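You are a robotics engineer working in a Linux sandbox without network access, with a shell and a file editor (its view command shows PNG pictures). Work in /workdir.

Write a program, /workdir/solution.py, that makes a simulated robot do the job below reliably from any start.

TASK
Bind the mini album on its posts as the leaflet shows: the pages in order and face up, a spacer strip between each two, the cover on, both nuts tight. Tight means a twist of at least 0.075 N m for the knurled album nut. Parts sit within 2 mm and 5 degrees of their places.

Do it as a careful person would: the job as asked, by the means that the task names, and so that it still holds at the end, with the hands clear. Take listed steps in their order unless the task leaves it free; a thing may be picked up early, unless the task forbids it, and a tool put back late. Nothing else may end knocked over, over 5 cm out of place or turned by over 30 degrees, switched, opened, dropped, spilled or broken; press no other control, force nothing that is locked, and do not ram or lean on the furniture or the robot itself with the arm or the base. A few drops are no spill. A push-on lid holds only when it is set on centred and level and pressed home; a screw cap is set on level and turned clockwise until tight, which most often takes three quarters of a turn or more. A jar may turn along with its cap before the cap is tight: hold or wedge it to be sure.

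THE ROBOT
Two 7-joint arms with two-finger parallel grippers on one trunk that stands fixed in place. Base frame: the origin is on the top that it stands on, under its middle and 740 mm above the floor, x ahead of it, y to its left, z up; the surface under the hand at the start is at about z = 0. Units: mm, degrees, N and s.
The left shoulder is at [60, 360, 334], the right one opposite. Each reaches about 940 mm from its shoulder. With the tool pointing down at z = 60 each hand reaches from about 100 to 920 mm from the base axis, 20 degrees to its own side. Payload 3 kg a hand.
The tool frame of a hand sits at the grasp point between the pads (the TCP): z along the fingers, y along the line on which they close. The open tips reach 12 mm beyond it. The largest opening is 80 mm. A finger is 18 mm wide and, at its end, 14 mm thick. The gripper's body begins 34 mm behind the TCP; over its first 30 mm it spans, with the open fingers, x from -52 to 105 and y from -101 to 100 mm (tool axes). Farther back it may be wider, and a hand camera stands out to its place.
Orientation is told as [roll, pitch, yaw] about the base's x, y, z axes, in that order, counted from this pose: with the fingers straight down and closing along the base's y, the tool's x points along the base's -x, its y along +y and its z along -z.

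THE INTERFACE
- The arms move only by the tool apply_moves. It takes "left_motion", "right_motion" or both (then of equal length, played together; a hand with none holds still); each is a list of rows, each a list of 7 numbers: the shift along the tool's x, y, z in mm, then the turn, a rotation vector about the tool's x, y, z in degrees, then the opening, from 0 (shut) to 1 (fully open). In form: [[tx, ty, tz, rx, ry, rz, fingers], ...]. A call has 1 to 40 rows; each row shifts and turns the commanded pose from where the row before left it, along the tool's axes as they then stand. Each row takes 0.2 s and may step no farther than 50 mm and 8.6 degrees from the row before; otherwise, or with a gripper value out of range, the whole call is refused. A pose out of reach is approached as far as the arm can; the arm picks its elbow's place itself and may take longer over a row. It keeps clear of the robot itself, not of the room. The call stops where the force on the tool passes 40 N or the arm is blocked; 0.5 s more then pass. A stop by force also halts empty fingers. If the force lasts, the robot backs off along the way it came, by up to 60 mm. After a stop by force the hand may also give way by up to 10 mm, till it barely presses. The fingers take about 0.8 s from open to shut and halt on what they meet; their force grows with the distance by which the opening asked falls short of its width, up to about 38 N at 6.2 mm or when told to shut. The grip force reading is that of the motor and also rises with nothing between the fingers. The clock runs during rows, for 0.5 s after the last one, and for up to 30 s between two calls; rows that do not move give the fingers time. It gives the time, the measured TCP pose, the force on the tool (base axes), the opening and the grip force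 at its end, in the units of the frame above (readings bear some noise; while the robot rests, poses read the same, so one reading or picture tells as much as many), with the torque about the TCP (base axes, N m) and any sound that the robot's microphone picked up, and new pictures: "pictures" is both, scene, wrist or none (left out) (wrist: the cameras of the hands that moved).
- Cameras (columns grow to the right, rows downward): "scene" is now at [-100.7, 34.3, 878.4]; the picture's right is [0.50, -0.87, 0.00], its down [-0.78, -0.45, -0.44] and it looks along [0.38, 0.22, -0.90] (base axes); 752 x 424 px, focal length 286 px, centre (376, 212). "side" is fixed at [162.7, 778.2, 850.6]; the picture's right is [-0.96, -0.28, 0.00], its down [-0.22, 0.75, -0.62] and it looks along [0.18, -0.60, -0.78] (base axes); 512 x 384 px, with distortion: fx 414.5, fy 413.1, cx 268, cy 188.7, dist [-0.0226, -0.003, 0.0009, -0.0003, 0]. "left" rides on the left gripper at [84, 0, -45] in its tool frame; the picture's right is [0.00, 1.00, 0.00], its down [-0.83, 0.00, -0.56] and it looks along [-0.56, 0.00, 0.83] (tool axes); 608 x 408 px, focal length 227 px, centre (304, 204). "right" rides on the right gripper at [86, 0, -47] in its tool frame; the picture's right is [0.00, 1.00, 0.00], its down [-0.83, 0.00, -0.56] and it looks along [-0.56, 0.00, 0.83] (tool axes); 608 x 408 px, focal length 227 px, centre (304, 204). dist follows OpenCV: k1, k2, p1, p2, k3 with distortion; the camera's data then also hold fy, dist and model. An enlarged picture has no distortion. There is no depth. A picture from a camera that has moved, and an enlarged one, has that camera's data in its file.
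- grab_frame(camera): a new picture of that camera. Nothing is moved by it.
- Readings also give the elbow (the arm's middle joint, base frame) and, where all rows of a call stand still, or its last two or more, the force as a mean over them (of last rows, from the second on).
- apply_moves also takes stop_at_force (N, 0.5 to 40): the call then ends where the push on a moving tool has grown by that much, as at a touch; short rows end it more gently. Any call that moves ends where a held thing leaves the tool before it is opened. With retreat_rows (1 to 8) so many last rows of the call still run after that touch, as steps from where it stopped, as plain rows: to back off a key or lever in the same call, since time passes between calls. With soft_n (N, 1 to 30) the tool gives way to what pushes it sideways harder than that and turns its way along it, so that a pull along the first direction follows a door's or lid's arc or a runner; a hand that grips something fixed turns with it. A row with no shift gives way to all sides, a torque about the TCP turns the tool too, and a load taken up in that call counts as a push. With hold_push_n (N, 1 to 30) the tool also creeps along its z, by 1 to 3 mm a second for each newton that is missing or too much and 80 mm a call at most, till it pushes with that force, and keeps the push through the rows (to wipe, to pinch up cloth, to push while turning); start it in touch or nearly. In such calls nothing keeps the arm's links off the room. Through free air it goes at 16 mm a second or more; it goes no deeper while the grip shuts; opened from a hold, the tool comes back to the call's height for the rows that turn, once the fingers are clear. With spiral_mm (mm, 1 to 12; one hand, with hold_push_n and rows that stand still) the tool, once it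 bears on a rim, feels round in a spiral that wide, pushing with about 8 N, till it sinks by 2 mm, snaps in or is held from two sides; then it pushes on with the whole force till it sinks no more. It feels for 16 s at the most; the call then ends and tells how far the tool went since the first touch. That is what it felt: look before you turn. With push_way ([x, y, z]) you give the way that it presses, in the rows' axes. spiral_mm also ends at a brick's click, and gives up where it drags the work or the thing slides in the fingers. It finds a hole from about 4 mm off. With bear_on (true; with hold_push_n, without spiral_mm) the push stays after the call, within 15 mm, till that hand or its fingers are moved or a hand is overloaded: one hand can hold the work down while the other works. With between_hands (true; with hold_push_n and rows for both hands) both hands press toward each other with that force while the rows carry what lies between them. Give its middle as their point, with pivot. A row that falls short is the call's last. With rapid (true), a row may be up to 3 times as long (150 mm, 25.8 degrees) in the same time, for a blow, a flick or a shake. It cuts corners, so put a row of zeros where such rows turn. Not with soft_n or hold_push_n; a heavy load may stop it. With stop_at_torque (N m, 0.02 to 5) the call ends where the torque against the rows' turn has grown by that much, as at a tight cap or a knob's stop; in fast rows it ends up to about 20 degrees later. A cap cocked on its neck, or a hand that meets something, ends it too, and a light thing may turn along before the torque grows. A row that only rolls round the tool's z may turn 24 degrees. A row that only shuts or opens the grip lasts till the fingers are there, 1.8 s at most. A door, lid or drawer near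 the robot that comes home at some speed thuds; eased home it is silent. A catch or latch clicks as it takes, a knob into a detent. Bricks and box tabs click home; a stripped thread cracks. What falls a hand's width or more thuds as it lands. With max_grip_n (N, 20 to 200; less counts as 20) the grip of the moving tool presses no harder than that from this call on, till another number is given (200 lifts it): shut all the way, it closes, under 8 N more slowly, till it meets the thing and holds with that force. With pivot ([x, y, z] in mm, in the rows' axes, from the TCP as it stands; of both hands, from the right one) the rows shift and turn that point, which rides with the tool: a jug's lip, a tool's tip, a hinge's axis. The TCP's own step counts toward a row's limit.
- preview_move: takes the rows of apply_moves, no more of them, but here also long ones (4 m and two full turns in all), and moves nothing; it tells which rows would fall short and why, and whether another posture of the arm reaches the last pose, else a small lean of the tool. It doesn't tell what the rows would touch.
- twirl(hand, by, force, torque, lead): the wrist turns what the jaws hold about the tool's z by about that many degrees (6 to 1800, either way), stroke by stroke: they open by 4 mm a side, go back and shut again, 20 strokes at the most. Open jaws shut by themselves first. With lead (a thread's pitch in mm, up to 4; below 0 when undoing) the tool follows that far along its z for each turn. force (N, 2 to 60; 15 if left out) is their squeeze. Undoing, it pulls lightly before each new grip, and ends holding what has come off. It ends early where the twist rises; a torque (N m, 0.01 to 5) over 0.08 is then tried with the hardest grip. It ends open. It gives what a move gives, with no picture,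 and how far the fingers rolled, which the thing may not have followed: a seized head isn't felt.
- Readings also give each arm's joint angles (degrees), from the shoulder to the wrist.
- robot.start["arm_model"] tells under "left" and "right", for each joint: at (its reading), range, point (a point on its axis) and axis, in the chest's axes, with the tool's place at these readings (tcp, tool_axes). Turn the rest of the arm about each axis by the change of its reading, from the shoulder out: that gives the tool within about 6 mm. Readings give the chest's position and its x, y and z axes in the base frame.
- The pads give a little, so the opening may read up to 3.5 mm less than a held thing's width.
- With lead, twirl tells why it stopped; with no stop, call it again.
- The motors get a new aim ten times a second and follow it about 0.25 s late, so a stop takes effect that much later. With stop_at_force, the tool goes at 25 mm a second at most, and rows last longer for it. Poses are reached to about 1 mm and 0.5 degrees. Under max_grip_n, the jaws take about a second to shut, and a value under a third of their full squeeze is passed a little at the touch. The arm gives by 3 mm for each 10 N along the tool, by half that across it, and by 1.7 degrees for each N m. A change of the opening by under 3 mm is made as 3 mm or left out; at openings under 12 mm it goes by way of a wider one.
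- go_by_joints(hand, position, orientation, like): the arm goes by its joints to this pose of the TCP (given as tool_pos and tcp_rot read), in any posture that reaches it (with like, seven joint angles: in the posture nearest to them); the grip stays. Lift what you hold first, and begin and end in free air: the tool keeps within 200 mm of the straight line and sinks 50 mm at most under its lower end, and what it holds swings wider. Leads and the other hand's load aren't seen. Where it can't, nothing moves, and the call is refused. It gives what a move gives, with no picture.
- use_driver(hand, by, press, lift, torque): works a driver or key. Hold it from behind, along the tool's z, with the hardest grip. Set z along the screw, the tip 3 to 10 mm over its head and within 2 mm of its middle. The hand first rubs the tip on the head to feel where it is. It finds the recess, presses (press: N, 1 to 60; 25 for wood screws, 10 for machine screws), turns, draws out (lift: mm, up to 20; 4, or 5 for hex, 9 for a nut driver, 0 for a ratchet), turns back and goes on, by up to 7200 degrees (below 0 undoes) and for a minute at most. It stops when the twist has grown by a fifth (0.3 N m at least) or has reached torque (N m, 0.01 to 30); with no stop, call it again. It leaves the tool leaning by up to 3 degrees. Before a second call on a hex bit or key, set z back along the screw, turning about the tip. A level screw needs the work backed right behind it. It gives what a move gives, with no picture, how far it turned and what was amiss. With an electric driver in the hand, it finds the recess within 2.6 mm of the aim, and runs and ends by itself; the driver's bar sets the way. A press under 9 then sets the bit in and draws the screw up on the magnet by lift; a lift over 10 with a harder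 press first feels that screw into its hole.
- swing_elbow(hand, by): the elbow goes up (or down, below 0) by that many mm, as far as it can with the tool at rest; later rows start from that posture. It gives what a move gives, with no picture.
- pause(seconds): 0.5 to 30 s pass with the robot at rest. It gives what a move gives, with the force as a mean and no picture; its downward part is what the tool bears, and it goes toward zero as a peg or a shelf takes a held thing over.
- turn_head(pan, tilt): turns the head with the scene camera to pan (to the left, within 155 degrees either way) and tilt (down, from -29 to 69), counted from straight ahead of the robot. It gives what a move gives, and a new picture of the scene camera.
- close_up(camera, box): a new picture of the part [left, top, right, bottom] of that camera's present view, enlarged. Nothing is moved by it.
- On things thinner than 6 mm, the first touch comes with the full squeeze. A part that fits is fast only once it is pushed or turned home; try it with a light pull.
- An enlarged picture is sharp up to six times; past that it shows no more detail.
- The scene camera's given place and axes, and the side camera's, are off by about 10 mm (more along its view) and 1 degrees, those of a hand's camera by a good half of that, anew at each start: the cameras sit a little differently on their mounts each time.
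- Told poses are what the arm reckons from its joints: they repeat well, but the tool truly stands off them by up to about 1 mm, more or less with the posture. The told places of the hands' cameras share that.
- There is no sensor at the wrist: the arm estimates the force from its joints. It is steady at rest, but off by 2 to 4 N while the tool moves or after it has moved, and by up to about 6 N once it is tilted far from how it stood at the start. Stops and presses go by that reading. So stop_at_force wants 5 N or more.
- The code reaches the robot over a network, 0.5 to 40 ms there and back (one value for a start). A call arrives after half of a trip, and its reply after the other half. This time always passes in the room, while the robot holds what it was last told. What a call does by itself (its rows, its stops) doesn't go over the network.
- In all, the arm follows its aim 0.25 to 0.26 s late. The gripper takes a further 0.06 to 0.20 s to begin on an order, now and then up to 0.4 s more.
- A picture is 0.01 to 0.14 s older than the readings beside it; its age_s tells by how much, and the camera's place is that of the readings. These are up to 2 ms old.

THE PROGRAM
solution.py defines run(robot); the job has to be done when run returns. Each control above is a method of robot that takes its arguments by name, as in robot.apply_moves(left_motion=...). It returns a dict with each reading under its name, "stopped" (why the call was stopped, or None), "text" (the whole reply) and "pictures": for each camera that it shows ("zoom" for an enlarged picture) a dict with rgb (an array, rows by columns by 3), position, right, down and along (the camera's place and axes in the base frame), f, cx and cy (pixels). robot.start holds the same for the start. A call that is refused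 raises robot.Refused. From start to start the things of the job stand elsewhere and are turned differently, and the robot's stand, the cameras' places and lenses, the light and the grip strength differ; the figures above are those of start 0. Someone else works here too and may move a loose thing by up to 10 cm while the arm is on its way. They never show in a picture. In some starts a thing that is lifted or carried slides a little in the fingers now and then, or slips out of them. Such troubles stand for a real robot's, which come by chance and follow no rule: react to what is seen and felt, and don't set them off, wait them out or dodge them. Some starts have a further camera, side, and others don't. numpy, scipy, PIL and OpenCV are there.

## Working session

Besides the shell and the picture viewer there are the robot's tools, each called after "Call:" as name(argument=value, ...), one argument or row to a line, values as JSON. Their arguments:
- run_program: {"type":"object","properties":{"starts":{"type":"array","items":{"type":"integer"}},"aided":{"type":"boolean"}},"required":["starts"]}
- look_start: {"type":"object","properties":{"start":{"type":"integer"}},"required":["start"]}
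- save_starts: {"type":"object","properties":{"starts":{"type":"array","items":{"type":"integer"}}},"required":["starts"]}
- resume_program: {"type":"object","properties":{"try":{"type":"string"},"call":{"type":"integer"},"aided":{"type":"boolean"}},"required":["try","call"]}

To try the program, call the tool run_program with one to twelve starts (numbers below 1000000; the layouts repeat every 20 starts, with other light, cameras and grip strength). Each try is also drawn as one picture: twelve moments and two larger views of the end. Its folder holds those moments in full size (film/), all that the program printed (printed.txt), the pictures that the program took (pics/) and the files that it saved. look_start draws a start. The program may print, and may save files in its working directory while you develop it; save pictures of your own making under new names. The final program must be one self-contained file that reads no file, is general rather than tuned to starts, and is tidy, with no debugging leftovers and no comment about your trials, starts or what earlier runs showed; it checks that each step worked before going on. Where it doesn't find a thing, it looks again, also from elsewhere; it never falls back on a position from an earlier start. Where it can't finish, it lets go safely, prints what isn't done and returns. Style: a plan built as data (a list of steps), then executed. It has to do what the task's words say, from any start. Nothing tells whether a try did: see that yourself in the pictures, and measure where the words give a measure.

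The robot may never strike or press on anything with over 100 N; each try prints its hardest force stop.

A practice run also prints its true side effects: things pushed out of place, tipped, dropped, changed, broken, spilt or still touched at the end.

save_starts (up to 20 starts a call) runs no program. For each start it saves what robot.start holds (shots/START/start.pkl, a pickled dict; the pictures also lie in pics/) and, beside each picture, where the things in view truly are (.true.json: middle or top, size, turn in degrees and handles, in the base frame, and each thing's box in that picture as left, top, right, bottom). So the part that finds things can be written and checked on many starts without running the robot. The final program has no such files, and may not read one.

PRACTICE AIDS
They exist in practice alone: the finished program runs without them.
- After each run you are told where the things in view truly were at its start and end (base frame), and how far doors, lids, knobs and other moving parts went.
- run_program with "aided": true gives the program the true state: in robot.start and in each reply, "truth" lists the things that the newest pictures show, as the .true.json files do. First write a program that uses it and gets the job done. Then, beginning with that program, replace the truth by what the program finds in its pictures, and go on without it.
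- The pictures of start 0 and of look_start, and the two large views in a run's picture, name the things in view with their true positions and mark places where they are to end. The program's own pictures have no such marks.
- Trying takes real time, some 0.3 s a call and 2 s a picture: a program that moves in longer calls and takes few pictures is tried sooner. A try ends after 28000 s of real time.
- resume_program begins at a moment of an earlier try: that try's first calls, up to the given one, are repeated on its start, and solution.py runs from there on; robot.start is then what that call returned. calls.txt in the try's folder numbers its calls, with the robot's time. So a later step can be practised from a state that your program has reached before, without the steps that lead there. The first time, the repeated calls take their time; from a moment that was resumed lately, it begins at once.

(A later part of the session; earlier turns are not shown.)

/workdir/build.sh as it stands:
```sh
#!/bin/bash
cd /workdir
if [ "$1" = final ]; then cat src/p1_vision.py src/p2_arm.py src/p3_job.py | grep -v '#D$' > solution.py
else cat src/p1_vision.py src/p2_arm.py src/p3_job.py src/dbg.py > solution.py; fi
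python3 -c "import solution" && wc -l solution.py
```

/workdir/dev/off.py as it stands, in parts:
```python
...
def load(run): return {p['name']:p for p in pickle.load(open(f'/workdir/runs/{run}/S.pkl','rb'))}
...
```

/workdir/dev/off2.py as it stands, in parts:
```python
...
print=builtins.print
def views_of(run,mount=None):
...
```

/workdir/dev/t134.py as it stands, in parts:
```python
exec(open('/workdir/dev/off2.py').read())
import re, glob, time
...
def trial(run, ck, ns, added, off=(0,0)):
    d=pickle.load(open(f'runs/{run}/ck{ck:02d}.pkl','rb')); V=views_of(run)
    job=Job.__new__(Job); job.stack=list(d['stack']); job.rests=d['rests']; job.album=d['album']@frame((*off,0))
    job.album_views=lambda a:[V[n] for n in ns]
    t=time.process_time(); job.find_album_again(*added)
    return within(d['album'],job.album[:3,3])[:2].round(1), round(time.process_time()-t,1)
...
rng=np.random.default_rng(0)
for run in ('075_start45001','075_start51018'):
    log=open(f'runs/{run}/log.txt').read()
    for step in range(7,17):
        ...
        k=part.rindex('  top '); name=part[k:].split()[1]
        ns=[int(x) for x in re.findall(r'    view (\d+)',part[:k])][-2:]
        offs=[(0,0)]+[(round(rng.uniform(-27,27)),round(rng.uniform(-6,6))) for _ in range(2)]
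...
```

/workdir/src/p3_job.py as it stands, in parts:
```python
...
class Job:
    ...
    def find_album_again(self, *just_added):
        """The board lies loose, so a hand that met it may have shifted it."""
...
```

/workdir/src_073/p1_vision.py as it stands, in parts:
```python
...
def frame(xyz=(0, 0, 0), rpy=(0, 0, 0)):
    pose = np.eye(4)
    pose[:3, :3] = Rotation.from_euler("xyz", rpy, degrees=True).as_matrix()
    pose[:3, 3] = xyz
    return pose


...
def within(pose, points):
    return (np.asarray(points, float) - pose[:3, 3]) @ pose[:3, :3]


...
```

```bash
cd /workdir && cat > dev/t135.py <<'E'
exec(open('/workdir/dev/off2.py').read())
import re
def trial(run, ck, ns, added, off=(0,0)):
    d=pickle.load(open(f'runs/{run}/ck{ck:02d}.pkl','rb')); V=views_of(run)
    job=Job.__new__(Job); job.stack=list(d['stack']); job.rests=d['rests']; job.album=d['album']@frame((*off,0))
    job.album_views=lambda a:[V[n] for n in ns]
    job.find_album_again(*added)
    return within(d['album'],job.album[:3,3])[:2].round(1)
run='075_start51018'; log=open(f'runs/{run}/log.txt').read()
part=log[log.index('Step 16:'):log.index('Step 17:')]; k=part.rindex('  top '); print(part[k:k+330])
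ns=[int(x) for x in re.findall(r'    view (\d+)',part[:k])][-2:]
for o in ((0,0),(6,6),(24,0)): print(trial(run,16,ns,['cover'],o))
E
python3 dev/t135.py; echo; cat runs/*/log.txt | grep "^  top cover" | awk '{print $4}' | sort | uniq -c | head -20; cat runs/*/log.txt | grep "^  again" | awk '{print $4}' | sort | uniq -c | head -24
```

```text
  top cover s 0.81 off [0.5  0.41 0.26] tilt 0.6  TRUE [231.0, 222.0, 44.0] y-90.0 t1 z[42.0, 47.0]
    drawn d053
  posts [248.7 221.3 11.5] h-0.1 t0.0 s 0.90  TRUE [231.0, 221.0, 30.0] y-90.0 t0 z[6.0, 53.0]

  again 2 s 0.74 moved [ 0.4  9.1  0.4  0.   0.1 -0.1]
  posts [249.8 230.3 11.5] h-0.5 t0.0 s 0.08
[0. 0.]
  again 2 s 0.74 moved [-5.6  3.1  0.4  0.   0.1 -0.1]
  posts [249.8 230.3 11.5] h-0.5 t0.0 s 0.09
[6. 6.]
  again 2 s 0.74 moved [-23.6   9.1   0.4   0.    0.1  -0.1]
  posts [249.8 230.3 11.5] h-0.5 t0.0 s 0.08
[24.  0.]

      1 0.39
      1 0.57
      1 0.68
      2 0.70
      1 0.71
      1 0.72
      1 0.76
      2 0.77
      1 0.78
      1 0.79
      2 0.81
      1 0.83
      1 0.84
      1 0.85
      1 0.86
      1 0.87
      3 0.88
      1 0.89
      5 0.90
      3 0.91
      1 0.29
      3 0.32
      2 0.34
      3 0.35
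      4 0.36
      2 0.37
      4 0.38
      3 0.40
      3 0.41
      6 0.42
      6 0.43
      8 0.44
      8 0.45
      7 0.46
      2 0.47
      2 0.48
      4 0.49
      8 0.50
      1 0.51
      5 0.52
      2 0.53
      1 0.54
      1 0.55
      5 0.57
```

```bash
cd /workdir && ./build.sh final && awk 'length>120{print FILENAME": "FNR": "length}' solution.py; grep -n "debug\|QUICK\|HOVER\|truth\|pickle\|open(\|sys\.\|#D" solution.py; cp solution.py dev/final_076.py; rm -rf src_076; cp -r src src_076; diff dev/final_073.py dev/final_076.py
```

```text
1867 solution.py
1538c1538
<     def find_album_again(self):
---
>     def find_album_again(self, *just_added):
1540c1540
<         plate, views = KINDS[self.stack[-1]].plate if self.stack else COVER, self.album_views(self.album)
---
>         stack, views = [*self.stack, *just_added], self.album_views(self.album)
1543,1545c1543,1546
<         top = frame((-plate.hole_x, 0, self.stack_height))
<         starts = [self.album @ frame((*shift, 0)) @ top
<                   for shift in sorted(product((0, -5, 5, -10, 10), repeat=2), key=np.linalg.norm)]
---
>         plate, height = KINDS[stack[-1]].plate if stack else COVER, sum(size_of(name)[2] for name in stack)
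>         top = frame((-plate.hole_x, 0, height))
>         shifts = sorted(product(range(-30, 31, 5), range(-10, 11, 5)), key=lambda shift: np.hypot(*shift))
>         starts = [self.album @ frame((*shift, 0)) @ top for shift in shifts]
1550,1551c1551,1554
<             shifted = self.album @ frame((x, y, 0), (0, 0, heading(pose) - heading(self.album)))
<             self.measure_posts(views, self.stack_height, shifted)
---
>             before = self.album
>             self.measure_posts(views, height, before @ frame((x, y, 0), (0, 0, heading(pose) - heading(before))))
>             shift = frame(self.album[:3, 3] - before[:3, 3])
>             self.rests = {name: [shift @ rest for rest in rests] for name, rests in self.rests.items()}
1651c1654,1656
<             if top and top[0] < leeway and top[1] < 2 * leeway:
---
>             if top is None:
>                 self.find_album_again(name)
>             elif top[0] < leeway and top[1] < 2 * leeway:
```

Call:
run_program(
  starts=[52018,52001,52003,52005,52007,52008,52009,52010,52016,52006,52019,52017],
  aided=false,
)

```text
start 52018: the program ran to its end; ended at 1282 s after 904 calls; force stops 0; side effects: none; picture: runs/076_start52018/film.png
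truly, at the start (base frame, mm): blue album page middle [290.0, 30.0, 18.0], turned -90.0 degrees; spacer strip middle [285.0, 515.0, 16.0], turned 0.0 degrees; pink album page middle [205.0, 410.0, 18.0], turned -90.0 degrees; spacer strip middle [285.0, -75.0, 16.0], turned 0.0 degrees; green album page middle [375.0, 410.0, 18.0], turned -90.0 degrees; spacer strip middle [285.0, 565.0, 16.0], turned 0.0 degrees; yellow album page middle [205.0, 30.0, 18.0], turned -90.0 degrees; spacer strip middle [285.0, -125.0, 16.0], turned 0.0 degrees; purple album page middle [290.0, 410.0, 16.0], turned -90.0 degrees; rose-print album cover middle [375.0, 30.0, 16.0], turned -90.0 degrees; knurled album nut middle [330.0, 260.0, 12.0], turned -90.0 degrees; knurled album nut middle [330.0, 180.0, 12.0], turned -90.0 degrees; mini album leaflet middle [570.0, 223.0, 133.0], turned -89.0 degrees; grey craft board middle [300.0, 220.0, 7.0], turned -90.0 degrees; keepsake lid middle [540.0, -400.0, 19.0], turned -90.0 degrees; album back with posts middle [230.0, 220.0, 30.0], turned -90.0 degrees
truly, at the end (base frame, mm): blue album page middle [231.0, 221.0, 15.0], turned -90.0 degrees; spacer strip middle [249.0, 221.0, 16.0], turned 90.0 degrees; pink album page middle [231.0, 221.0, 22.0], turned -90.0 degrees; spacer strip middle [249.0, 220.0, 30.0], turned 90.0 degrees; green album page middle [231.0, 221.0, 29.0], turned -90.0 degrees; spacer strip middle [249.0, 221.0, 23.0], turned 90.0 degrees; yellow album page middle [231.0, 221.0, 36.0], turned -90.0 degrees; spacer strip middle [249.0, 221.0, 37.0], turned 90.0 degrees; purple album page middle [231.0, 221.0, 41.0], turned -90.0 degrees; rose-print album cover middle [231.0, 221.0, 44.0], turned -90.0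 degrees; knurled album nut middle [249.0, 261.0, 53.0], turned -97.0 degrees; knurled album nut middle [249.0, 181.0, 53.0], turned -89.0 degrees; keepsake box middle [295.0, -400.0, 24.0], turned -90.0 degrees; napkin middle [499.0, 835.0, 25.0], its own corners [[530.0, 927.0, 2.0], [477.0, 869.0, 10.0], [518.0, 718.0, 0.0], [569.0, 744.0, 48.0]], 18% lying open; keepsake lid middle [540.0, -400.0, 19.0], turned -90.0 degrees
Step 1: draw the hands back
Step 2: find the board and the parts
Step 3: read the leaflet
The leaflet's order: blue, pink, green, yellow, purple
Step 4: calibrate the right camera
Step 5: calibrate the left camera
Step 6: find the posts
Step 7: put on page 1
Step 8: put on spacer 1
Step 9: put on page 2
Step 10: put on spacer 2
Step 11: put on page 3
Step 12: put on spacer 3
Step 13: put on page 4
Step 14: put on spacer 4
  Trying again: the spacer slipped out of the fingers
Step 15: put on page 5
Step 16: put on the cover
Step 17: screw the first nut tight
Step 18: screw the second nut tight
Step 19: make sure the first nut is still tight
Step 20: clear the hands
The album is bound.

start 52001: the program ran to its end; ended at 1134 s after 887 calls; force stops 0; side effects: none; picture: runs/076_start52001/film.png
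truly, at the start (base frame, mm): blue album page middle [340.0, -20.0, 18.0], turned -90.0 degrees; spacer strip middle [335.0, 465.0, 16.0], turned 0.0 degrees; pink album page middle [255.0, 360.0, 18.0], turned -90.0 degrees; spacer strip middle [335.0, -125.0, 16.0], turned 0.0 degrees; green album page middle [425.0, 360.0, 18.0], turned -90.0 degrees; spacer strip middle [335.0, 515.0, 16.0], turned 0.0 degrees; yellow album page middle [255.0, -20.0, 18.0], turned -90.0 degrees; spacer strip middle [335.0, -175.0, 16.0], turned 0.0 degrees; purple album page middle [340.0, 360.0, 16.0], turned -90.0 degrees; rose-print album cover middle [425.0, -20.0, 16.0], turned -90.0 degrees; knurled album nut middle [380.0, 210.0, 12.0], turned -90.0 degrees; knurled album nut middle [365.0, 141.0, 12.0], turned 16.0 degrees; mini album leaflet middle [608.0, 152.0, 133.0], turned -90.0 degrees; keepsake lid middle [590.0, -450.0, 19.0], turned -90.0 degrees; grey craft board middle [350.0, 170.0, 7.0], turned -90.0 degrees; album back with posts middle [280.0, 170.0, 30.0], turned -90.0 degrees
truly, at the end (base frame, mm): blue album page middle [280.0, 170.0, 15.0], turned -89.0 degrees; spacer strip middle [299.0, 170.0, 23.0], turned 91.0 degrees; pink album page middle [280.0, 170.0, 22.0], turned -89.0 degrees; spacer strip middle [299.0, 170.0, 37.0], turned 91.0 degrees; green album page middle [280.0, 170.0, 29.0], turned -89.0 degrees; spacer strip middle [299.0, 170.0, 16.0], turned 91.0 degrees; yellow album page middle [281.0, 170.0, 36.0], turned -89.0 degrees; spacer strip middle [299.0, 170.0, 30.0], turned 91.0 degrees; purple album page middle [281.0, 170.0, 41.0], turned -89.0 degrees; rose-print album cover middle [281.0, 170.0, 44.0], turned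 -89.0 degrees; knurled album nut middle [299.0, 210.0, 53.0], turned -135.0 degrees; knurled album nut middle [299.0, 130.0, 53.0], turned 16.0 degrees; keepsake box middle [345.0, -450.0, 24.0], turned -90.0 degrees; napkin middle [549.0, 785.0, 25.0], its own corners [[580.0, 877.0, 2.0], [527.0, 819.0, 10.0], [568.0, 668.0, 0.0], [619.0, 694.0, 48.0]], 18% lying open; keepsake lid middle [590.0, -450.0, 19.0], turned -90.0 degrees
Step 1: draw the hands back
Step 2: find the board and the parts
Step 3: read the leaflet
The leaflet's order: blue, pink, green, yellow, purple
Step 4: calibrate the right camera
Step 5: calibrate the left camera
Step 6: find the posts
Step 7: put on page 1
  Trying again: the blue slipped out of the fingers
Step 8: put on spacer 1
Step 9: put on page 2
Step 10: put on spacer 2
Step 11: put on page 3
Step 12: put on spacer 3
Step 13: put on page 4
Step 14: put on spacer 4
Step 15: put on page 5
Step 16: put on the cover
Step 17: screw the first nut tight
Step 18: screw the second nut tight
Step 19: make sure the first nut is still tight
Step 20: clear the hands
The album is bound.

start 52003: the program ran to its end; ended at 1308 s after 956 calls; force stops 0; side effects: none; picture: runs/076_start52003/film.png
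truly, at the start (base frame, mm): blue album page middle [340.0, -20.0, 18.0], turned -90.0 degrees; spacer strip middle [335.0, 465.0, 16.0], turned 0.0 degrees; pink album page middle [255.0, 360.0, 18.0], turned -90.0 degrees; spacer strip middle [335.0, -125.0, 16.0], turned 0.0 degrees; green album page middle [425.0, 360.0, 18.0], turned -90.0 degrees; spacer strip middle [335.0, 515.0, 16.0], turned 0.0 degrees; yellow album page middle [255.0, -20.0, 18.0], turned -90.0 degrees; spacer strip middle [335.0, -175.0, 16.0], turned 0.0 degrees; purple album page middle [340.0, 360.0, 16.0], turned -90.0 degrees; rose-print album cover middle [425.0, -20.0, 16.0], turned -90.0 degrees; knurled album nut middle [369.0, 220.0, 12.0], turned -79.0 degrees; knurled album nut middle [380.0, 130.0, 12.0], turned -90.0 degrees; mini album leaflet middle [609.0, 228.0, 133.0], turned -90.0 degrees; grey craft board middle [350.0, 170.0, 7.0], turned -90.0 degrees; album back with posts middle [280.0, 170.0, 30.0], turned -90.0 degrees; keepsake lid middle [590.0, -450.0, 19.0], turned -90.0 degrees
truly, at the end (base frame, mm): blue album page middle [280.0, 170.0, 15.0], turned -90.0 degrees; spacer strip middle [298.0, 170.0, 16.0], turned 90.0 degrees; pink album page middle [280.0, 170.0, 22.0], turned -90.0 degrees; spacer strip middle [298.0, 170.0, 30.0], turned 90.0 degrees; green album page middle [280.0, 170.0, 29.0], turned -90.0 degrees; spacer strip middle [298.0, 170.0, 23.0], turned 90.0 degrees; yellow album page middle [280.0, 170.0, 36.0], turned -90.0 degrees; spacer strip middle [298.0, 170.0, 37.0], turned 90.0 degrees; purple album page middle [280.0, 170.0, 41.0], turned -90.0 degrees; rose-print album cover middle [280.0, 170.0, 44.0], turned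 -90.0 degrees; knurled album nut middle [298.0, 210.0, 53.0], turned -131.0 degrees; knurled album nut middle [299.0, 130.0, 53.0], turned -90.0 degrees; keepsake box middle [345.0, -450.0, 24.0], turned -90.0 degrees; napkin middle [549.0, 785.0, 25.0], its own corners [[579.0, 877.0, 2.0], [527.0, 819.0, 10.0], [568.0, 668.0, 0.0], [619.0, 694.0, 48.0]], 18% lying open; keepsake lid middle [590.0, -450.0, 19.0], turned -90.0 degrees
Step 1: draw the hands back
Step 2: find the board and the parts
Step 3: read the leaflet
The leaflet's order: blue, pink, green, yellow, purple
Step 4: calibrate the right camera
Step 5: calibrate the left camera
Step 6: find the posts
Step 7: put on page 1
  Trying again: the blue slipped out of the fingers
Step 8: put on spacer 1
Step 9: put on page 2
Step 10: put on spacer 2
Step 11: put on page 3
Step 12: put on spacer 3
Step 13: put on page 4
Step 14: put on spacer 4
  Trying again: the spacer slipped out of the fingers
Step 15: put on page 5
Step 16: put on the cover
Step 17: screw the first nut tight
Step 18: screw the second nut tight
Step 19: make sure the first nut is still tight
Step 20: clear the hands
The album is bound.

start 52005: the program ran to its end; ended at 1157 s after 789 calls; force stops 0; side effects: none; picture: runs/076_start52005/film.png
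truly, at the start (base frame, mm): blue album page middle [340.0, -20.0, 18.0], turned -90.0 degrees; spacer strip middle [335.0, 465.0, 16.0], turned 0.0 degrees; pink album page middle [255.0, 360.0, 18.0], turned -90.0 degrees; spacer strip middle [335.0, -125.0, 16.0], turned 0.0 degrees; green album page middle [425.0, 360.0, 18.0], turned -90.0 degrees; spacer strip middle [335.0, 515.0, 16.0], turned 0.0 degrees; yellow album page middle [255.0, -20.0, 18.0], turned -90.0 degrees; spacer strip middle [335.0, -175.0, 16.0], turned 0.0 degrees; purple album page middle [340.0, 360.0, 16.0], turned -90.0 degrees; rose-print album cover middle [425.0, -20.0, 16.0], turned -90.0 degrees; knurled album nut middle [380.0, 210.0, 12.0], turned -90.0 degrees; knurled album nut middle [377.0, 111.0, 12.0], turned 14.0 degrees; mini album leaflet middle [618.0, 133.0, 133.0], turned -91.0 degrees; keepsake lid middle [590.0, -450.0, 19.0], turned -90.0 degrees; grey craft board middle [350.0, 170.0, 7.0], turned -90.0 degrees; album back with posts middle [280.0, 170.0, 30.0], turned -90.0 degrees
truly, at the end (base frame, mm): blue album page middle [280.0, 170.0, 15.0], turned -89.0 degrees; spacer strip middle [298.0, 170.0, 30.0], turned 91.0 degrees; pink album page middle [280.0, 171.0, 22.0], turned -89.0 degrees; spacer strip middle [298.0, 170.0, 37.0], turned 91.0 degrees; green album page middle [280.0, 170.0, 29.0], turned -89.0 degrees; spacer strip middle [298.0, 171.0, 23.0], turned 91.0 degrees; yellow album page middle [280.0, 170.0, 36.0], turned -89.0 degrees; spacer strip middle [298.0, 171.0, 16.0], turned 91.0 degrees; purple album page middle [280.0, 170.0, 41.0], turned -89.0 degrees; rose-print album cover middle [280.0, 170.0, 44.0], turned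 -89.0 degrees; knurled album nut middle [298.0, 210.0, 53.0], turned -91.0 degrees; knurled album nut middle [299.0, 130.0, 53.0], turned 14.0 degrees; keepsake box middle [345.0, -450.0, 24.0], turned -90.0 degrees; napkin middle [549.0, 785.0, 25.0], its own corners [[579.0, 877.0, 2.0], [527.0, 819.0, 10.0], [568.0, 668.0, 0.0], [619.0, 694.0, 48.0]], 18% lying open; keepsake lid middle [590.0, -450.0, 19.0], turned -90.0 degrees
Step 1: draw the hands back
Step 2: find the board and the parts
Step 3: read the leaflet
The leaflet's order: blue, pink, green, yellow, purple
Step 4: calibrate the right camera
Step 5: calibrate the left camera
Step 6: find the posts
Step 7: put on page 1
Step 8: put on spacer 1
Step 9: put on page 2
Step 10: put on spacer 2
Step 11: put on page 3
Step 12: put on spacer 3
Step 13: put on page 4
Step 14: put on spacer 4
Step 15: put on page 5
Step 16: put on the cover
Step 17: screw the first nut tight
Step 18: screw the second nut tight
Step 19: make sure the first nut is still tight
Step 20: clear the hands
The album is bound.

start 52007: the program ran to its end; ended at 1144 s after 809 calls; force stops 0; side effects: none; picture: runs/076_start52007/film.png
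truly, at the start (base frame, mm): blue album page middle [340.0, -20.0, 18.0], turned -90.0 degrees; spacer strip middle [335.0, 465.0, 16.0], turned 0.0 degrees; pink album page middle [255.0, 360.0, 18.0], turned -90.0 degrees; spacer strip middle [335.0, -125.0, 16.0], turned 0.0 degrees; green album page middle [425.0, 360.0, 18.0], turned -90.0 degrees; spacer strip middle [335.0, 515.0, 16.0], turned 0.0 degrees; yellow album page middle [255.0, -20.0, 18.0], turned -90.0 degrees; spacer strip middle [335.0, -175.0, 16.0], turned 0.0 degrees; purple album page middle [340.0, 360.0, 16.0], turned -90.0 degrees; rose-print album cover middle [425.0, -20.0, 16.0], turned -90.0 degrees; knurled album nut middle [380.0, 210.0, 12.0], turned -90.0 degrees; knurled album nut middle [379.0, 140.0, 12.0], turned -105.0 degrees; mini album leaflet middle [613.0, 169.0, 133.0], turned -90.0 degrees; grey craft board middle [350.0, 170.0, 7.0], turned -90.0 degrees; keepsake lid middle [590.0, -450.0, 19.0], turned -90.0 degrees; album back with posts middle [280.0, 170.0, 30.0], turned -90.0 degrees
truly, at the end (base frame, mm): blue album page middle [281.0, 170.0, 15.0], turned -89.0 degrees; spacer strip middle [299.0, 170.0, 30.0], turned 90.0 degrees; pink album page middle [281.0, 170.0, 22.0], turned -89.0 degrees; spacer strip middle [299.0, 170.0, 37.0], turned 90.0 degrees; green album page middle [281.0, 170.0, 29.0], turned -90.0 degrees; spacer strip middle [299.0, 170.0, 23.0], turned 91.0 degrees; yellow album page middle [281.0, 170.0, 36.0], turned -90.0 degrees; spacer strip middle [299.0, 170.0, 16.0], turned 91.0 degrees; purple album page middle [281.0, 170.0, 41.0], turned -90.0 degrees; rose-print album cover middle [281.0, 170.0, 44.0], turned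 -90.0 degrees; knurled album nut middle [299.0, 210.0, 53.0], turned -135.0 degrees; knurled album nut middle [299.0, 130.0, 53.0], turned -150.0 degrees; keepsake box middle [345.0, -450.0, 24.0], turned -90.0 degrees; napkin middle [549.0, 785.0, 25.0], its own corners [[580.0, 877.0, 2.0], [527.0, 819.0, 10.0], [568.0, 668.0, 0.0], [619.0, 694.0, 48.0]], 18% lying open; keepsake lid middle [590.0, -450.0, 19.0], turned -90.0 degrees
Step 1: draw the hands back
Step 2: find the board and the parts
Step 3: read the leaflet
The leaflet's order: blue, pink, green, yellow, purple
Step 4: calibrate the right camera
Step 5: calibrate the left camera
Step 6: find the posts
Step 7: put on page 1
Step 8: put on spacer 1
Step 9: put on page 2
Step 10: put on spacer 2
Step 11: put on page 3
Step 12: put on spacer 3
Step 13: put on page 4
Step 14: put on spacer 4
Step 15: put on page 5
Step 16: put on the cover
Step 17: screw the first nut tight
Step 18: screw the second nut tight
Step 19: make sure the first nut is still tight
Step 20: clear the hands
The album is bound.

start 52008: the program ran to its end; ended at 1337 s after 904 calls; force stops 0; side effects: none; picture: runs/076_start52008/film.png
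truly, at the start (base frame, mm): blue album page middle [340.0, 80.0, 18.0], turned -90.0 degrees; spacer strip middle [335.0, 565.0, 16.0], turned 0.0 degrees; pink album page middle [255.0, 460.0, 18.0], turned -90.0 degrees; spacer strip middle [335.0, -25.0, 16.0], turned 0.0 degrees; green album page middle [425.0, 460.0, 18.0], turned -90.0 degrees; spacer strip middle [335.0, 615.0, 16.0], turned 0.0 degrees; yellow album page middle [255.0, 80.0, 18.0], turned -90.0 degrees; spacer strip middle [335.0, -75.0, 16.0], turned 0.0 degrees; purple album page middle [340.0, 460.0, 16.0], turned -90.0 degrees; rose-print album cover middle [425.0, 80.0, 16.0], turned -90.0 degrees; knurled album nut middle [367.0, 316.0, 12.0], turned -117.0 degrees; knurled album nut middle [380.0, 230.0, 12.0], turned -90.0 degrees; mini album leaflet middle [612.0, 253.0, 133.0], turned -90.0 degrees; grey craft board middle [350.0, 270.0, 7.0], turned -90.0 degrees; album back with posts middle [280.0, 270.0, 30.0], turned -90.0 degrees
truly, at the end (base frame, mm): blue album page middle [279.0, 271.0, 15.0], turned -90.0 degrees; spacer strip middle [298.0, 270.0, 16.0], turned 90.0 degrees; pink album page middle [279.0, 270.0, 22.0], turned -90.0 degrees; spacer strip middle [298.0, 270.0, 23.0], turned 90.0 degrees; green album page middle [279.0, 270.0, 29.0], turned -90.0 degrees; spacer strip middle [298.0, 270.0, 37.0], turned 90.0 degrees; yellow album page middle [279.0, 270.0, 36.0], turned -90.0 degrees; spacer strip middle [298.0, 270.0, 30.0], turned 90.0 degrees; purple album page middle [280.0, 270.0, 41.0], turned -90.0 degrees; rose-print album cover middle [279.0, 270.0, 44.0], turned -90.0 degrees; knurled album nut middle [298.0, 310.0, 53.0], turned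 -117.0 degrees; knurled album nut middle [298.0, 230.0, 53.0], turned -91.0 degrees; keepsake box middle [345.0, -350.0, 24.0], turned -90.0 degrees; napkin middle [549.0, 885.0, 25.0], its own corners [[580.0, 977.0, 2.0], [527.0, 919.0, 10.0], [568.0, 768.0, 0.0], [619.0, 794.0, 48.0]], 18% lying open
Step 1: draw the hands back
Step 2: find the board and the parts
Step 3: read the leaflet
The leaflet's order: blue, pink, green, yellow, purple
Step 4: calibrate the right camera
Step 5: calibrate the left camera
Step 6: find the posts
Step 7: put on page 1
Step 8: put on spacer 1
Step 9: put on page 2
Step 10: put on spacer 2
Step 11: put on page 3
Step 12: put on spacer 3
Step 13: put on page 4
Step 14: put on spacer 4
Step 15: put on page 5
Step 16: put on the cover
Step 17: screw the first nut tight
Step 18: screw the second nut tight
Step 19: make sure the first nut is still tight
Step 20: clear the hands
The album is bound.

start 52009: the program ran to its end; ended at 1125 s after 867 calls; force stops 0; side effects: none; picture: runs/076_start52009/film.png
truly, at the start (base frame, mm): blue album page middle [340.0, -20.0, 18.0], turned -90.0 degrees; spacer strip middle [335.0, 465.0, 16.0], turned 0.0 degrees; pink album page middle [255.0, 360.0, 18.0], turned -90.0 degrees; spacer strip middle [335.0, -125.0, 16.0], turned 0.0 degrees; green album page middle [425.0, 360.0, 18.0], turned -90.0 degrees; spacer strip middle [335.0, 515.0, 16.0], turned 0.0 degrees; yellow album page middle [255.0, -20.0, 18.0], turned -90.0 degrees; spacer strip middle [335.0, -175.0, 16.0], turned 0.0 degrees; purple album page middle [340.0, 360.0, 16.0], turned -90.0 degrees; rose-print album cover middle [425.0, -20.0, 16.0], turned -90.0 degrees; knurled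 album nut middle [380.0, 210.0, 12.0], turned -90.0 degrees; knurled album nut middle [373.0, 140.0, 12.0], turned -73.0 degrees; mini album leaflet middle [620.0, 170.0, 133.0], turned -90.0 degrees; keepsake lid middle [590.0, -450.0, 19.0], turned -90.0 degrees; keepsake box middle [345.0, -450.0, 24.0], turned -90.0 degrees; grey craft board middle [350.0, 170.0, 7.0], turned -90.0 degrees
truly, at the end (base frame, mm): blue album page middle [279.0, 170.0, 15.0], turned -89.0 degrees; spacer strip middle [298.0, 170.0, 16.0], turned 91.0 degrees; pink album page middle [279.0, 170.0, 22.0], turned -89.0 degrees; spacer strip middle [298.0, 170.0, 37.0], turned 91.0 degrees; green album page middle [279.0, 170.0, 29.0], turned -89.0 degrees; spacer strip middle [298.0, 170.0, 23.0], turned 91.0 degrees; yellow album page middle [279.0, 170.0, 36.0], turned -89.0 degrees; spacer strip middle [298.0, 170.0, 30.0], turned 91.0 degrees; purple album page middle [279.0, 170.0, 41.0], turned -89.0 degrees; rose-print album cover middle [279.0, 170.0, 44.0], turned -89.0 degrees; knurled album nut middle [298.0, 210.0, 53.0], turned -114.0 degrees; knurled album nut middle [298.0, 130.0, 53.0], turned -73.0 degrees; keepsake box middle [345.0, -450.0, 24.0], turned -90.0 degrees; napkin middle [549.0, 785.0, 25.0], its own corners [[580.0, 877.0, 2.0], [527.0, 819.0, 10.0], [568.0, 668.0, 0.0], [619.0, 694.0, 48.0]], 18% lying open; keepsake lid middle [590.0, -450.0, 19.0], turned -90.0 degrees
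Step 1: draw the hands back
Step 2: find the board and the parts
Step 3: read the leaflet
The leaflet's order: blue, pink, green, yellow, purple
Step 4: calibrate the right camera
Step 5: calibrate the left camera
Step 6: find the posts
Step 7: put on page 1
Step 8: put on spacer 1
Step 9: put on page 2
Step 10: put on spacer 2
Step 11: put on page 3
Step 12: put on spacer 3
Step 13: put on page 4
Step 14: put on spacer 4
Step 15: put on page 5
Step 16: put on the cover
Step 17: screw the first nut tight
Step 18: screw the second nut tight
Step 19: make sure the first nut is still tight
Step 20: clear the hands
The album is bound.

start 52010: the program ran to its end; ended at 1135 s after 781 calls; force stops 0; side effects: none; picture: runs/076_start52010/film.png
truly, at the start (base frame, mm): blue album page middle [340.0, -20.0, 18.0], turned -90.0 degrees; spacer strip middle [335.0, 465.0, 16.0], turned 0.0 degrees; pink album page middle [255.0, 360.0, 18.0], turned -90.0 degrees; spacer strip middle [335.0, -125.0, 16.0], turned 0.0 degrees; green album page middle [425.0, 360.0, 18.0], turned -90.0 degrees; spacer strip middle [335.0, 515.0, 16.0], turned 0.0 degrees; yellow album page middle [255.0, -20.0, 18.0], turned -90.0 degrees; spacer strip middle [335.0, -175.0, 16.0], turned 0.0 degrees; purple album page middle [340.0, 360.0, 16.0], turned -90.0 degrees; rose-print album cover middle [425.0, -20.0, 16.0], turned -90.0 degrees; knurled album nut middle [398.0, 204.0, 12.0], turned 132.0 degrees; knurled album nut middle [380.0, 130.0, 12.0], turned -90.0 degrees; mini album leaflet middle [620.0, 170.0, 133.0], turned -90.0 degrees; grey craft board middle [350.0, 170.0, 7.0], turned -90.0 degrees; album back with posts middle [280.0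, 170.0, 30.0], turned -90.0 degrees; keepsake lid middle [590.0, -450.0, 19.0], turned -90.0 degrees
truly, at the end (base frame, mm): blue album page middle [280.0, 170.0, 15.0], turned -90.0 degrees; spacer strip middle [298.0, 170.0, 30.0], turned 90.0 degrees; pink album page middle [280.0, 170.0, 22.0], turned -90.0 degrees; spacer strip middle [298.0, 170.0, 23.0], turned 90.0 degrees; green album page middle [280.0, 170.0, 29.0], turned -90.0 degrees; spacer strip middle [298.0, 170.0, 16.0], turned 90.0 degrees; yellow album page middle [280.0, 170.0, 36.0], turned -90.0 degrees; spacer strip middle [299.0, 170.0, 37.0], turned 90.0 degrees; purple album page middle [280.0, 170.0, 41.0], turned -90.0 degrees; rose-print album cover middle [280.0, 170.0, 44.0], turned -90.0 degrees; knurled album nut middle [298.0, 210.0, 53.0], turned 77.0 degrees; knurled album nut middle [298.0, 130.0, 53.0], turned -89.0 degrees; keepsake box middle [345.0, -450.0, 24.0], turned -90.0 degrees; napkin middle [549.0, 785.0, 25.0], its own corners [[580.0, 877.0, 2.0], [527.0, 819.0, 10.0], [568.0, 668.0, 0.0], [619.0, 694.0, 48.0]], 18% lying open; keepsake lid middle [590.0, -450.0, 19.0], turned -90.0 degrees
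Step 1: draw the hands back
Step 2: find the board and the parts
Step 3: read the leaflet
The leaflet's order: blue, pink, green, yellow, purple
Step 4: calibrate the right camera
Step 5: calibrate the left camera
Step 6: find the posts
Step 7: put on page 1
Step 8: put on spacer 1
Step 9: put on page 2
Step 10: put on spacer 2
Step 11: put on page 3
Step 12: put on spacer 3
Step 13: put on page 4
Step 14: put on spacer 4
Step 15: put on page 5
Step 16: put on the cover
Step 17: screw the first nut tight
Step 18: screw the second nut tight
Step 19: make sure the first nut is still tight
Step 20: clear the hands
The album is bound.

start 52016: the program ran to its end; ended at 1181 s after 891 calls; force stops 0; side effects: none; picture: runs/076_start52016/film.png
truly, at the start (base frame, mm): blue album page middle [340.0, -20.0, 18.0], turned -90.0 degrees; spacer strip middle [335.0, 465.0, 16.0], turned 0.0 degrees; pink album page middle [255.0, 360.0, 18.0], turned -90.0 degrees; spacer strip middle [335.0, -125.0, 16.0], turned 0.0 degrees; green album page middle [425.0, 360.0, 18.0], turned -90.0 degrees; spacer strip middle [335.0, 515.0, 16.0], turned 0.0 degrees; yellow album page middle [255.0, -20.0, 18.0], turned -90.0 degrees; spacer strip middle [335.0, -175.0, 16.0], turned 0.0 degrees; purple album page middle [340.0, 360.0, 16.0], turned -90.0 degrees; rose-print album cover middle [425.0, -20.0, 16.0], turned -90.0 degrees; knurled album nut middle [360.0, 232.0, 12.0], turned 68.0 degrees; knurled album nut middle [380.0, 130.0, 12.0], turned -90.0 degrees; mini album leaflet middle [619.0, 160.0, 133.0], turned -89.0 degrees; grey craft board middle [350.0, 170.0, 7.0], turned -90.0 degrees; album back with posts middle [280.0,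 170.0, 30.0], turned -90.0 degrees; keepsake box middle [345.0, -450.0, 24.0], turned -90.0 degrees
truly, at the end (base frame, mm): blue album page middle [281.0, 171.0, 15.0], turned -90.0 degrees; spacer strip middle [299.0, 170.0, 37.0], turned 90.0 degrees; pink album page middle [281.0, 171.0, 22.0], turned -90.0 degrees; spacer strip middle [299.0, 171.0, 16.0], turned 90.0 degrees; green album page middle [281.0, 171.0, 29.0], turned -90.0 degrees; spacer strip middle [299.0, 171.0, 30.0], turned 90.0 degrees; yellow album page middle [281.0, 171.0, 36.0], turned -90.0 degrees; spacer strip middle [299.0, 170.0, 23.0], turned 90.0 degrees; purple album page middle [281.0, 171.0, 41.0], turned -90.0 degrees; rose-print album cover middle [281.0, 171.0, 44.0], turned -90.0 degrees; knurled album nut middle [299.0, 211.0, 53.0], turned 21.0 degrees; knurled album nut middle [299.0, 131.0, 53.0], turned -89.0 degrees; keepsake box middle [345.0, -450.0, 24.0], turned -90.0 degrees; napkin middle [549.0, 785.0, 25.0], its own corners [[579.0, 877.0, 2.0], [527.0, 819.0, 10.0], [568.0, 668.0, 0.0], [619.0, 694.0, 48.0]], 18% lying open; keepsake lid middle [590.0, -450.0, 19.0], turned -90.0 degrees
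Step 1: draw the hands back
Step 2: find the board and the parts
Step 3: read the leaflet
The leaflet's order: blue, pink, green, yellow, purple
Step 4: calibrate the right camera
Step 5: calibrate the left camera
Step 6: find the posts
Step 7: put on page 1
Step 8: put on spacer 1
Step 9: put on page 2
Step 10: put on spacer 2
Step 11: put on page 3
Step 12: put on spacer 3
Step 13: put on page 4
Step 14: put on spacer 4
Step 15: put on page 5
Step 16: put on the cover
Step 17: screw the first nut tight
Step 18: screw the second nut tight
Step 19: make sure the first nut is still tight
Step 20: clear the hands
The album is bound.

start 52006: the program ran to its end; ended at 1666 s after 989 calls; force stops 0; side effects: none; picture: runs/076_start52006/film.png
truly, at the start (base frame, mm): blue album page middle [290.0, 80.0, 18.0], turned -90.0 degrees; spacer strip middle [285.0, 565.0, 16.0], turned 0.0 degrees; pink album page middle [205.0, 460.0, 18.0], turned -90.0 degrees; spacer strip middle [285.0, -25.0, 16.0], turned 0.0 degrees; green album page middle [375.0, 460.0, 18.0], turned -90.0 degrees; spacer strip middle [285.0, 615.0, 16.0], turned 0.0 degrees; yellow album page middle [205.0, 80.0, 18.0], turned -90.0 degrees; spacer strip middle [285.0, -75.0, 16.0], turned 0.0 degrees; purple album page middle [290.0, 460.0, 16.0], turned -90.0 degrees; rose-print album cover middle [375.0, 80.0, 16.0], turned -90.0 degrees; knurled album nut middle [330.0, 310.0, 12.0], turned -90.0 degrees; knurled album nut middle [330.0, 230.0, 12.0], turned -90.0 degrees; mini album leaflet middle [564.0, 252.0, 133.0], turned -92.0 degrees; grey craft board middle [300.0, 270.0, 7.0], turned -90.0 degrees; keepsake lid middle [540.0, -350.0, 19.0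], turned -90.0 degrees; album back with posts middle [230.0, 270.0, 30.0], turned -90.0 degrees
truly, at the end (base frame, mm): blue album page middle [230.0, 271.0, 15.0], turned -90.0 degrees; spacer strip middle [248.0, 272.0, 30.0], turned 90.0 degrees; pink album page middle [230.0, 272.0, 22.0], turned -90.0 degrees; spacer strip middle [248.0, 272.0, 16.0], turned 90.0 degrees; green album page middle [230.0, 272.0, 29.0], turned -90.0 degrees; spacer strip middle [248.0, 272.0, 37.0], turned 90.0 degrees; yellow album page middle [230.0, 272.0, 36.0], turned -90.0 degrees; spacer strip middle [248.0, 272.0, 23.0], turned 90.0 degrees; purple album page middle [230.0, 272.0, 41.0], turned -90.0 degrees; rose-print album cover middle [230.0, 272.0, 44.0], turned -90.0 degrees; knurled album nut middle [248.0, 232.0, 53.0], turned -90.0 degrees; knurled album nut middle [248.0, 312.0, 53.0], turned -22.0 degrees; keepsake box middle [295.0, -350.0, 24.0], turned -90.0 degrees; napkin middle [499.0, 885.0, 25.0], its own corners [[529.0, 977.0, 2.0], [477.0, 919.0, 10.0], [518.0, 768.0, 0.0], [569.0, 794.0, 48.0]], 18% lying open
Step 1: draw the hands back
Step 2: find the board and the parts
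Step 3: read the leaflet
The leaflet's order: blue, pink, green, yellow, purple
Step 4: calibrate the right camera
Step 5: calibrate the left camera
Step 6: find the posts
Step 7: put on page 1
Step 8: put on spacer 1
Step 9: put on page 2
Step 10: put on spacer 2
Step 11: put on page 3
Step 12: put on spacer 3
Step 13: put on page 4
Step 14: put on spacer 4
Step 15: put on page 5
Step 16: put on the cover
Step 17: screw the first nut tight
Step 18: screw the second nut tight
  Trying again: the nut has moved, or is hidden from close by
Step 19: make sure the first nut is still tight
Step 20: clear the hands
The album is bound.

start 52019: the program ran to its end; ended at 1149 s after 835 calls; force stops 0; side effects: none; picture: runs/076_start52019/film.png
truly, at the start (base frame, mm): blue album page middle [290.0, -120.0, 18.0], turned -90.0 degrees; spacer strip middle [285.0, 365.0, 16.0], turned 0.0 degrees; pink album page middle [205.0, 260.0, 18.0], turned -90.0 degrees; spacer strip middle [285.0, -225.0, 16.0], turned 0.0 degrees; green album page middle [375.0, 260.0, 18.0], turned -90.0 degrees; spacer strip middle [285.0, 415.0, 16.0], turned 0.0 degrees; yellow album page middle [205.0, -120.0, 18.0], turned -90.0 degrees; spacer strip middle [285.0, -275.0, 16.0], turned 0.0 degrees; purple album page middle [290.0, 260.0, 16.0], turned -90.0 degrees; rose-print album cover middle [375.0, -120.0, 16.0], turned -90.0 degrees; knurled album nut middle [330.0, 110.0, 12.0], turned -90.0 degrees; knurled album nut middle [330.0, 30.0, 12.0], turned -90.0 degrees; mini album leaflet middle [563.0, 53.0, 133.0], turned -90.0 degrees; keepsake box middle [295.0, -550.0, 24.0], turned -90.0 degrees; keepsake lid middle [540.0, -550.0, 19.0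], turned -90.0 degrees
truly, at the end (base frame, mm): blue album page middle [231.0, 71.0, 15.0], turned -90.0 degrees; spacer strip middle [249.0, 71.0, 23.0], turned 91.0 degrees; pink album page middle [231.0, 71.0, 22.0], turned -89.0 degrees; spacer strip middle [249.0, 70.0, 37.0], turned 91.0 degrees; green album page middle [231.0, 71.0, 29.0], turned -89.0 degrees; spacer strip middle [249.0, 71.0, 16.0], turned 90.0 degrees; yellow album page middle [231.0, 71.0, 36.0], turned -89.0 degrees; spacer strip middle [249.0, 70.0, 30.0], turned 91.0 degrees; purple album page middle [231.0, 71.0, 41.0], turned -90.0 degrees; rose-print album cover middle [231.0, 71.0, 44.0], turned -90.0 degrees; knurled album nut middle [249.0, 31.0, 53.0], turned -90.0 degrees; knurled album nut middle [249.0, 111.0, 53.0], turned -180.0 degrees; keepsake box middle [295.0, -550.0, 24.0], turned -90.0 degrees; napkin middle [499.0, 685.0, 25.0], its own corners [[529.0, 777.0, 2.0], [477.0, 719.0, 10.0], [518.0, 568.0, 0.0], [569.0, 594.0, 48.0]], 18% lying open; keepsake lid middle [540.0, -550.0, 19.0], turned -90.0 degrees
Step 1: draw the hands back
Step 2: find the board and the parts
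Step 3: read the leaflet
The leaflet's order: blue, pink, green, yellow, purple
Step 4: calibrate the right camera
Step 5: calibrate the left camera
Step 6: find the posts
Step 7: put on page 1
Step 8: put on spacer 1
Step 9: put on page 2
Step 10: put on spacer 2
Step 11: put on page 3
Step 12: put on spacer 3
Step 13: put on page 4
Step 14: put on spacer 4
Step 15: put on page 5
Step 16: put on the cover
Step 17: screw the first nut tight
Step 18: screw the second nut tight
Step 19: make sure the first nut is still tight
Step 20: clear the hands
The album is bound.

start 52017: the program ran to its end; ended at 1276 s after 921 calls; force stops 0; side effects: none; picture: runs/076_start52017/film.png
truly, at the start (base frame, mm): blue album page middle [290.0, 30.0, 18.0], turned -90.0 degrees; spacer strip middle [285.0, 515.0, 16.0], turned 0.0 degrees; pink album page middle [205.0, 410.0, 18.0], turned -90.0 degrees; spacer strip middle [285.0, -75.0, 16.0], turned 0.0 degrees; green album page middle [375.0, 410.0, 18.0], turned -90.0 degrees; spacer strip middle [285.0, 565.0, 16.0], turned 0.0 degrees; yellow album page middle [205.0, 30.0, 18.0], turned -90.0 degrees; spacer strip middle [285.0, -125.0, 16.0], turned 0.0 degrees; purple album page middle [290.0, 410.0, 16.0], turned -90.0 degrees; rose-print album cover middle [375.0, 30.0, 16.0], turned -90.0 degrees; knurled album nut middle [330.0, 260.0, 12.0], turned -90.0 degrees; knurled album nut middle [312.0, 198.0, 12.0], turned -24.0 degrees; mini album leaflet middle [570.0, 230.0, 133.0], turned -89.0 degrees; keepsake lid middle [540.0, -400.0, 19.0], turned -90.0 degrees; grey craft board middle [300.0, 220.0, 7.0], turned -90.0 degrees
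truly, at the end (base frame, mm): blue album page middle [230.0, 220.0, 15.0], turned -89.0 degrees; spacer strip middle [248.0, 221.0, 30.0], turned 91.0 degrees; pink album page middle [230.0, 221.0, 22.0], turned -90.0 degrees; spacer strip middle [248.0, 221.0, 37.0], turned 91.0 degrees; green album page middle [230.0, 220.0, 29.0], turned -89.0 degrees; spacer strip middle [248.0, 220.0, 23.0], turned 91.0 degrees; yellow album page middle [230.0, 220.0, 36.0], turned -89.0 degrees; spacer strip middle [248.0, 220.0, 16.0], turned 91.0 degrees; purple album page middle [230.0, 221.0, 41.0], turned -90.0 degrees; rose-print album cover middle [230.0, 220.0, 44.0], turned -90.0 degrees; knurled album nut middle [248.0, 260.0, 53.0], turned -90.0 degrees; knurled album nut middle [248.0, 180.0, 53.0], turned -23.0 degrees; keepsake box middle [295.0, -400.0, 24.0], turned -90.0 degrees; napkin middle [499.0, 835.0, 25.0], its own corners [[530.0, 927.0, 2.0], [477.0, 869.0, 10.0], [518.0, 718.0, 0.0], [569.0, 744.0, 48.0]], 18% lying open; keepsake lid middle [540.0, -400.0, 19.0], turned -90.0 degrees
Step 1: draw the hands back
Step 2: find the board and the parts
Step 3: read the leaflet
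The leaflet's order: blue, pink, green, yellow, purple
Step 4: calibrate the right camera
Step 5: calibrate the left camera
Step 6: find the posts
Step 7: put on page 1
Step 8: put on spacer 1
Step 9: put on page 2
Step 10: put on spacer 2
Step 11: put on page 3
Step 12: put on spacer 3
Step 13: put on page 4
Step 14: put on spacer 4
Step 15: put on page 5
Step 16: put on the cover
Step 17: screw the first nut tight
Step 18: screw the second nut tight
Step 19: make sure the first nut is still tight
Step 20: clear the hands
The album is bound.
```

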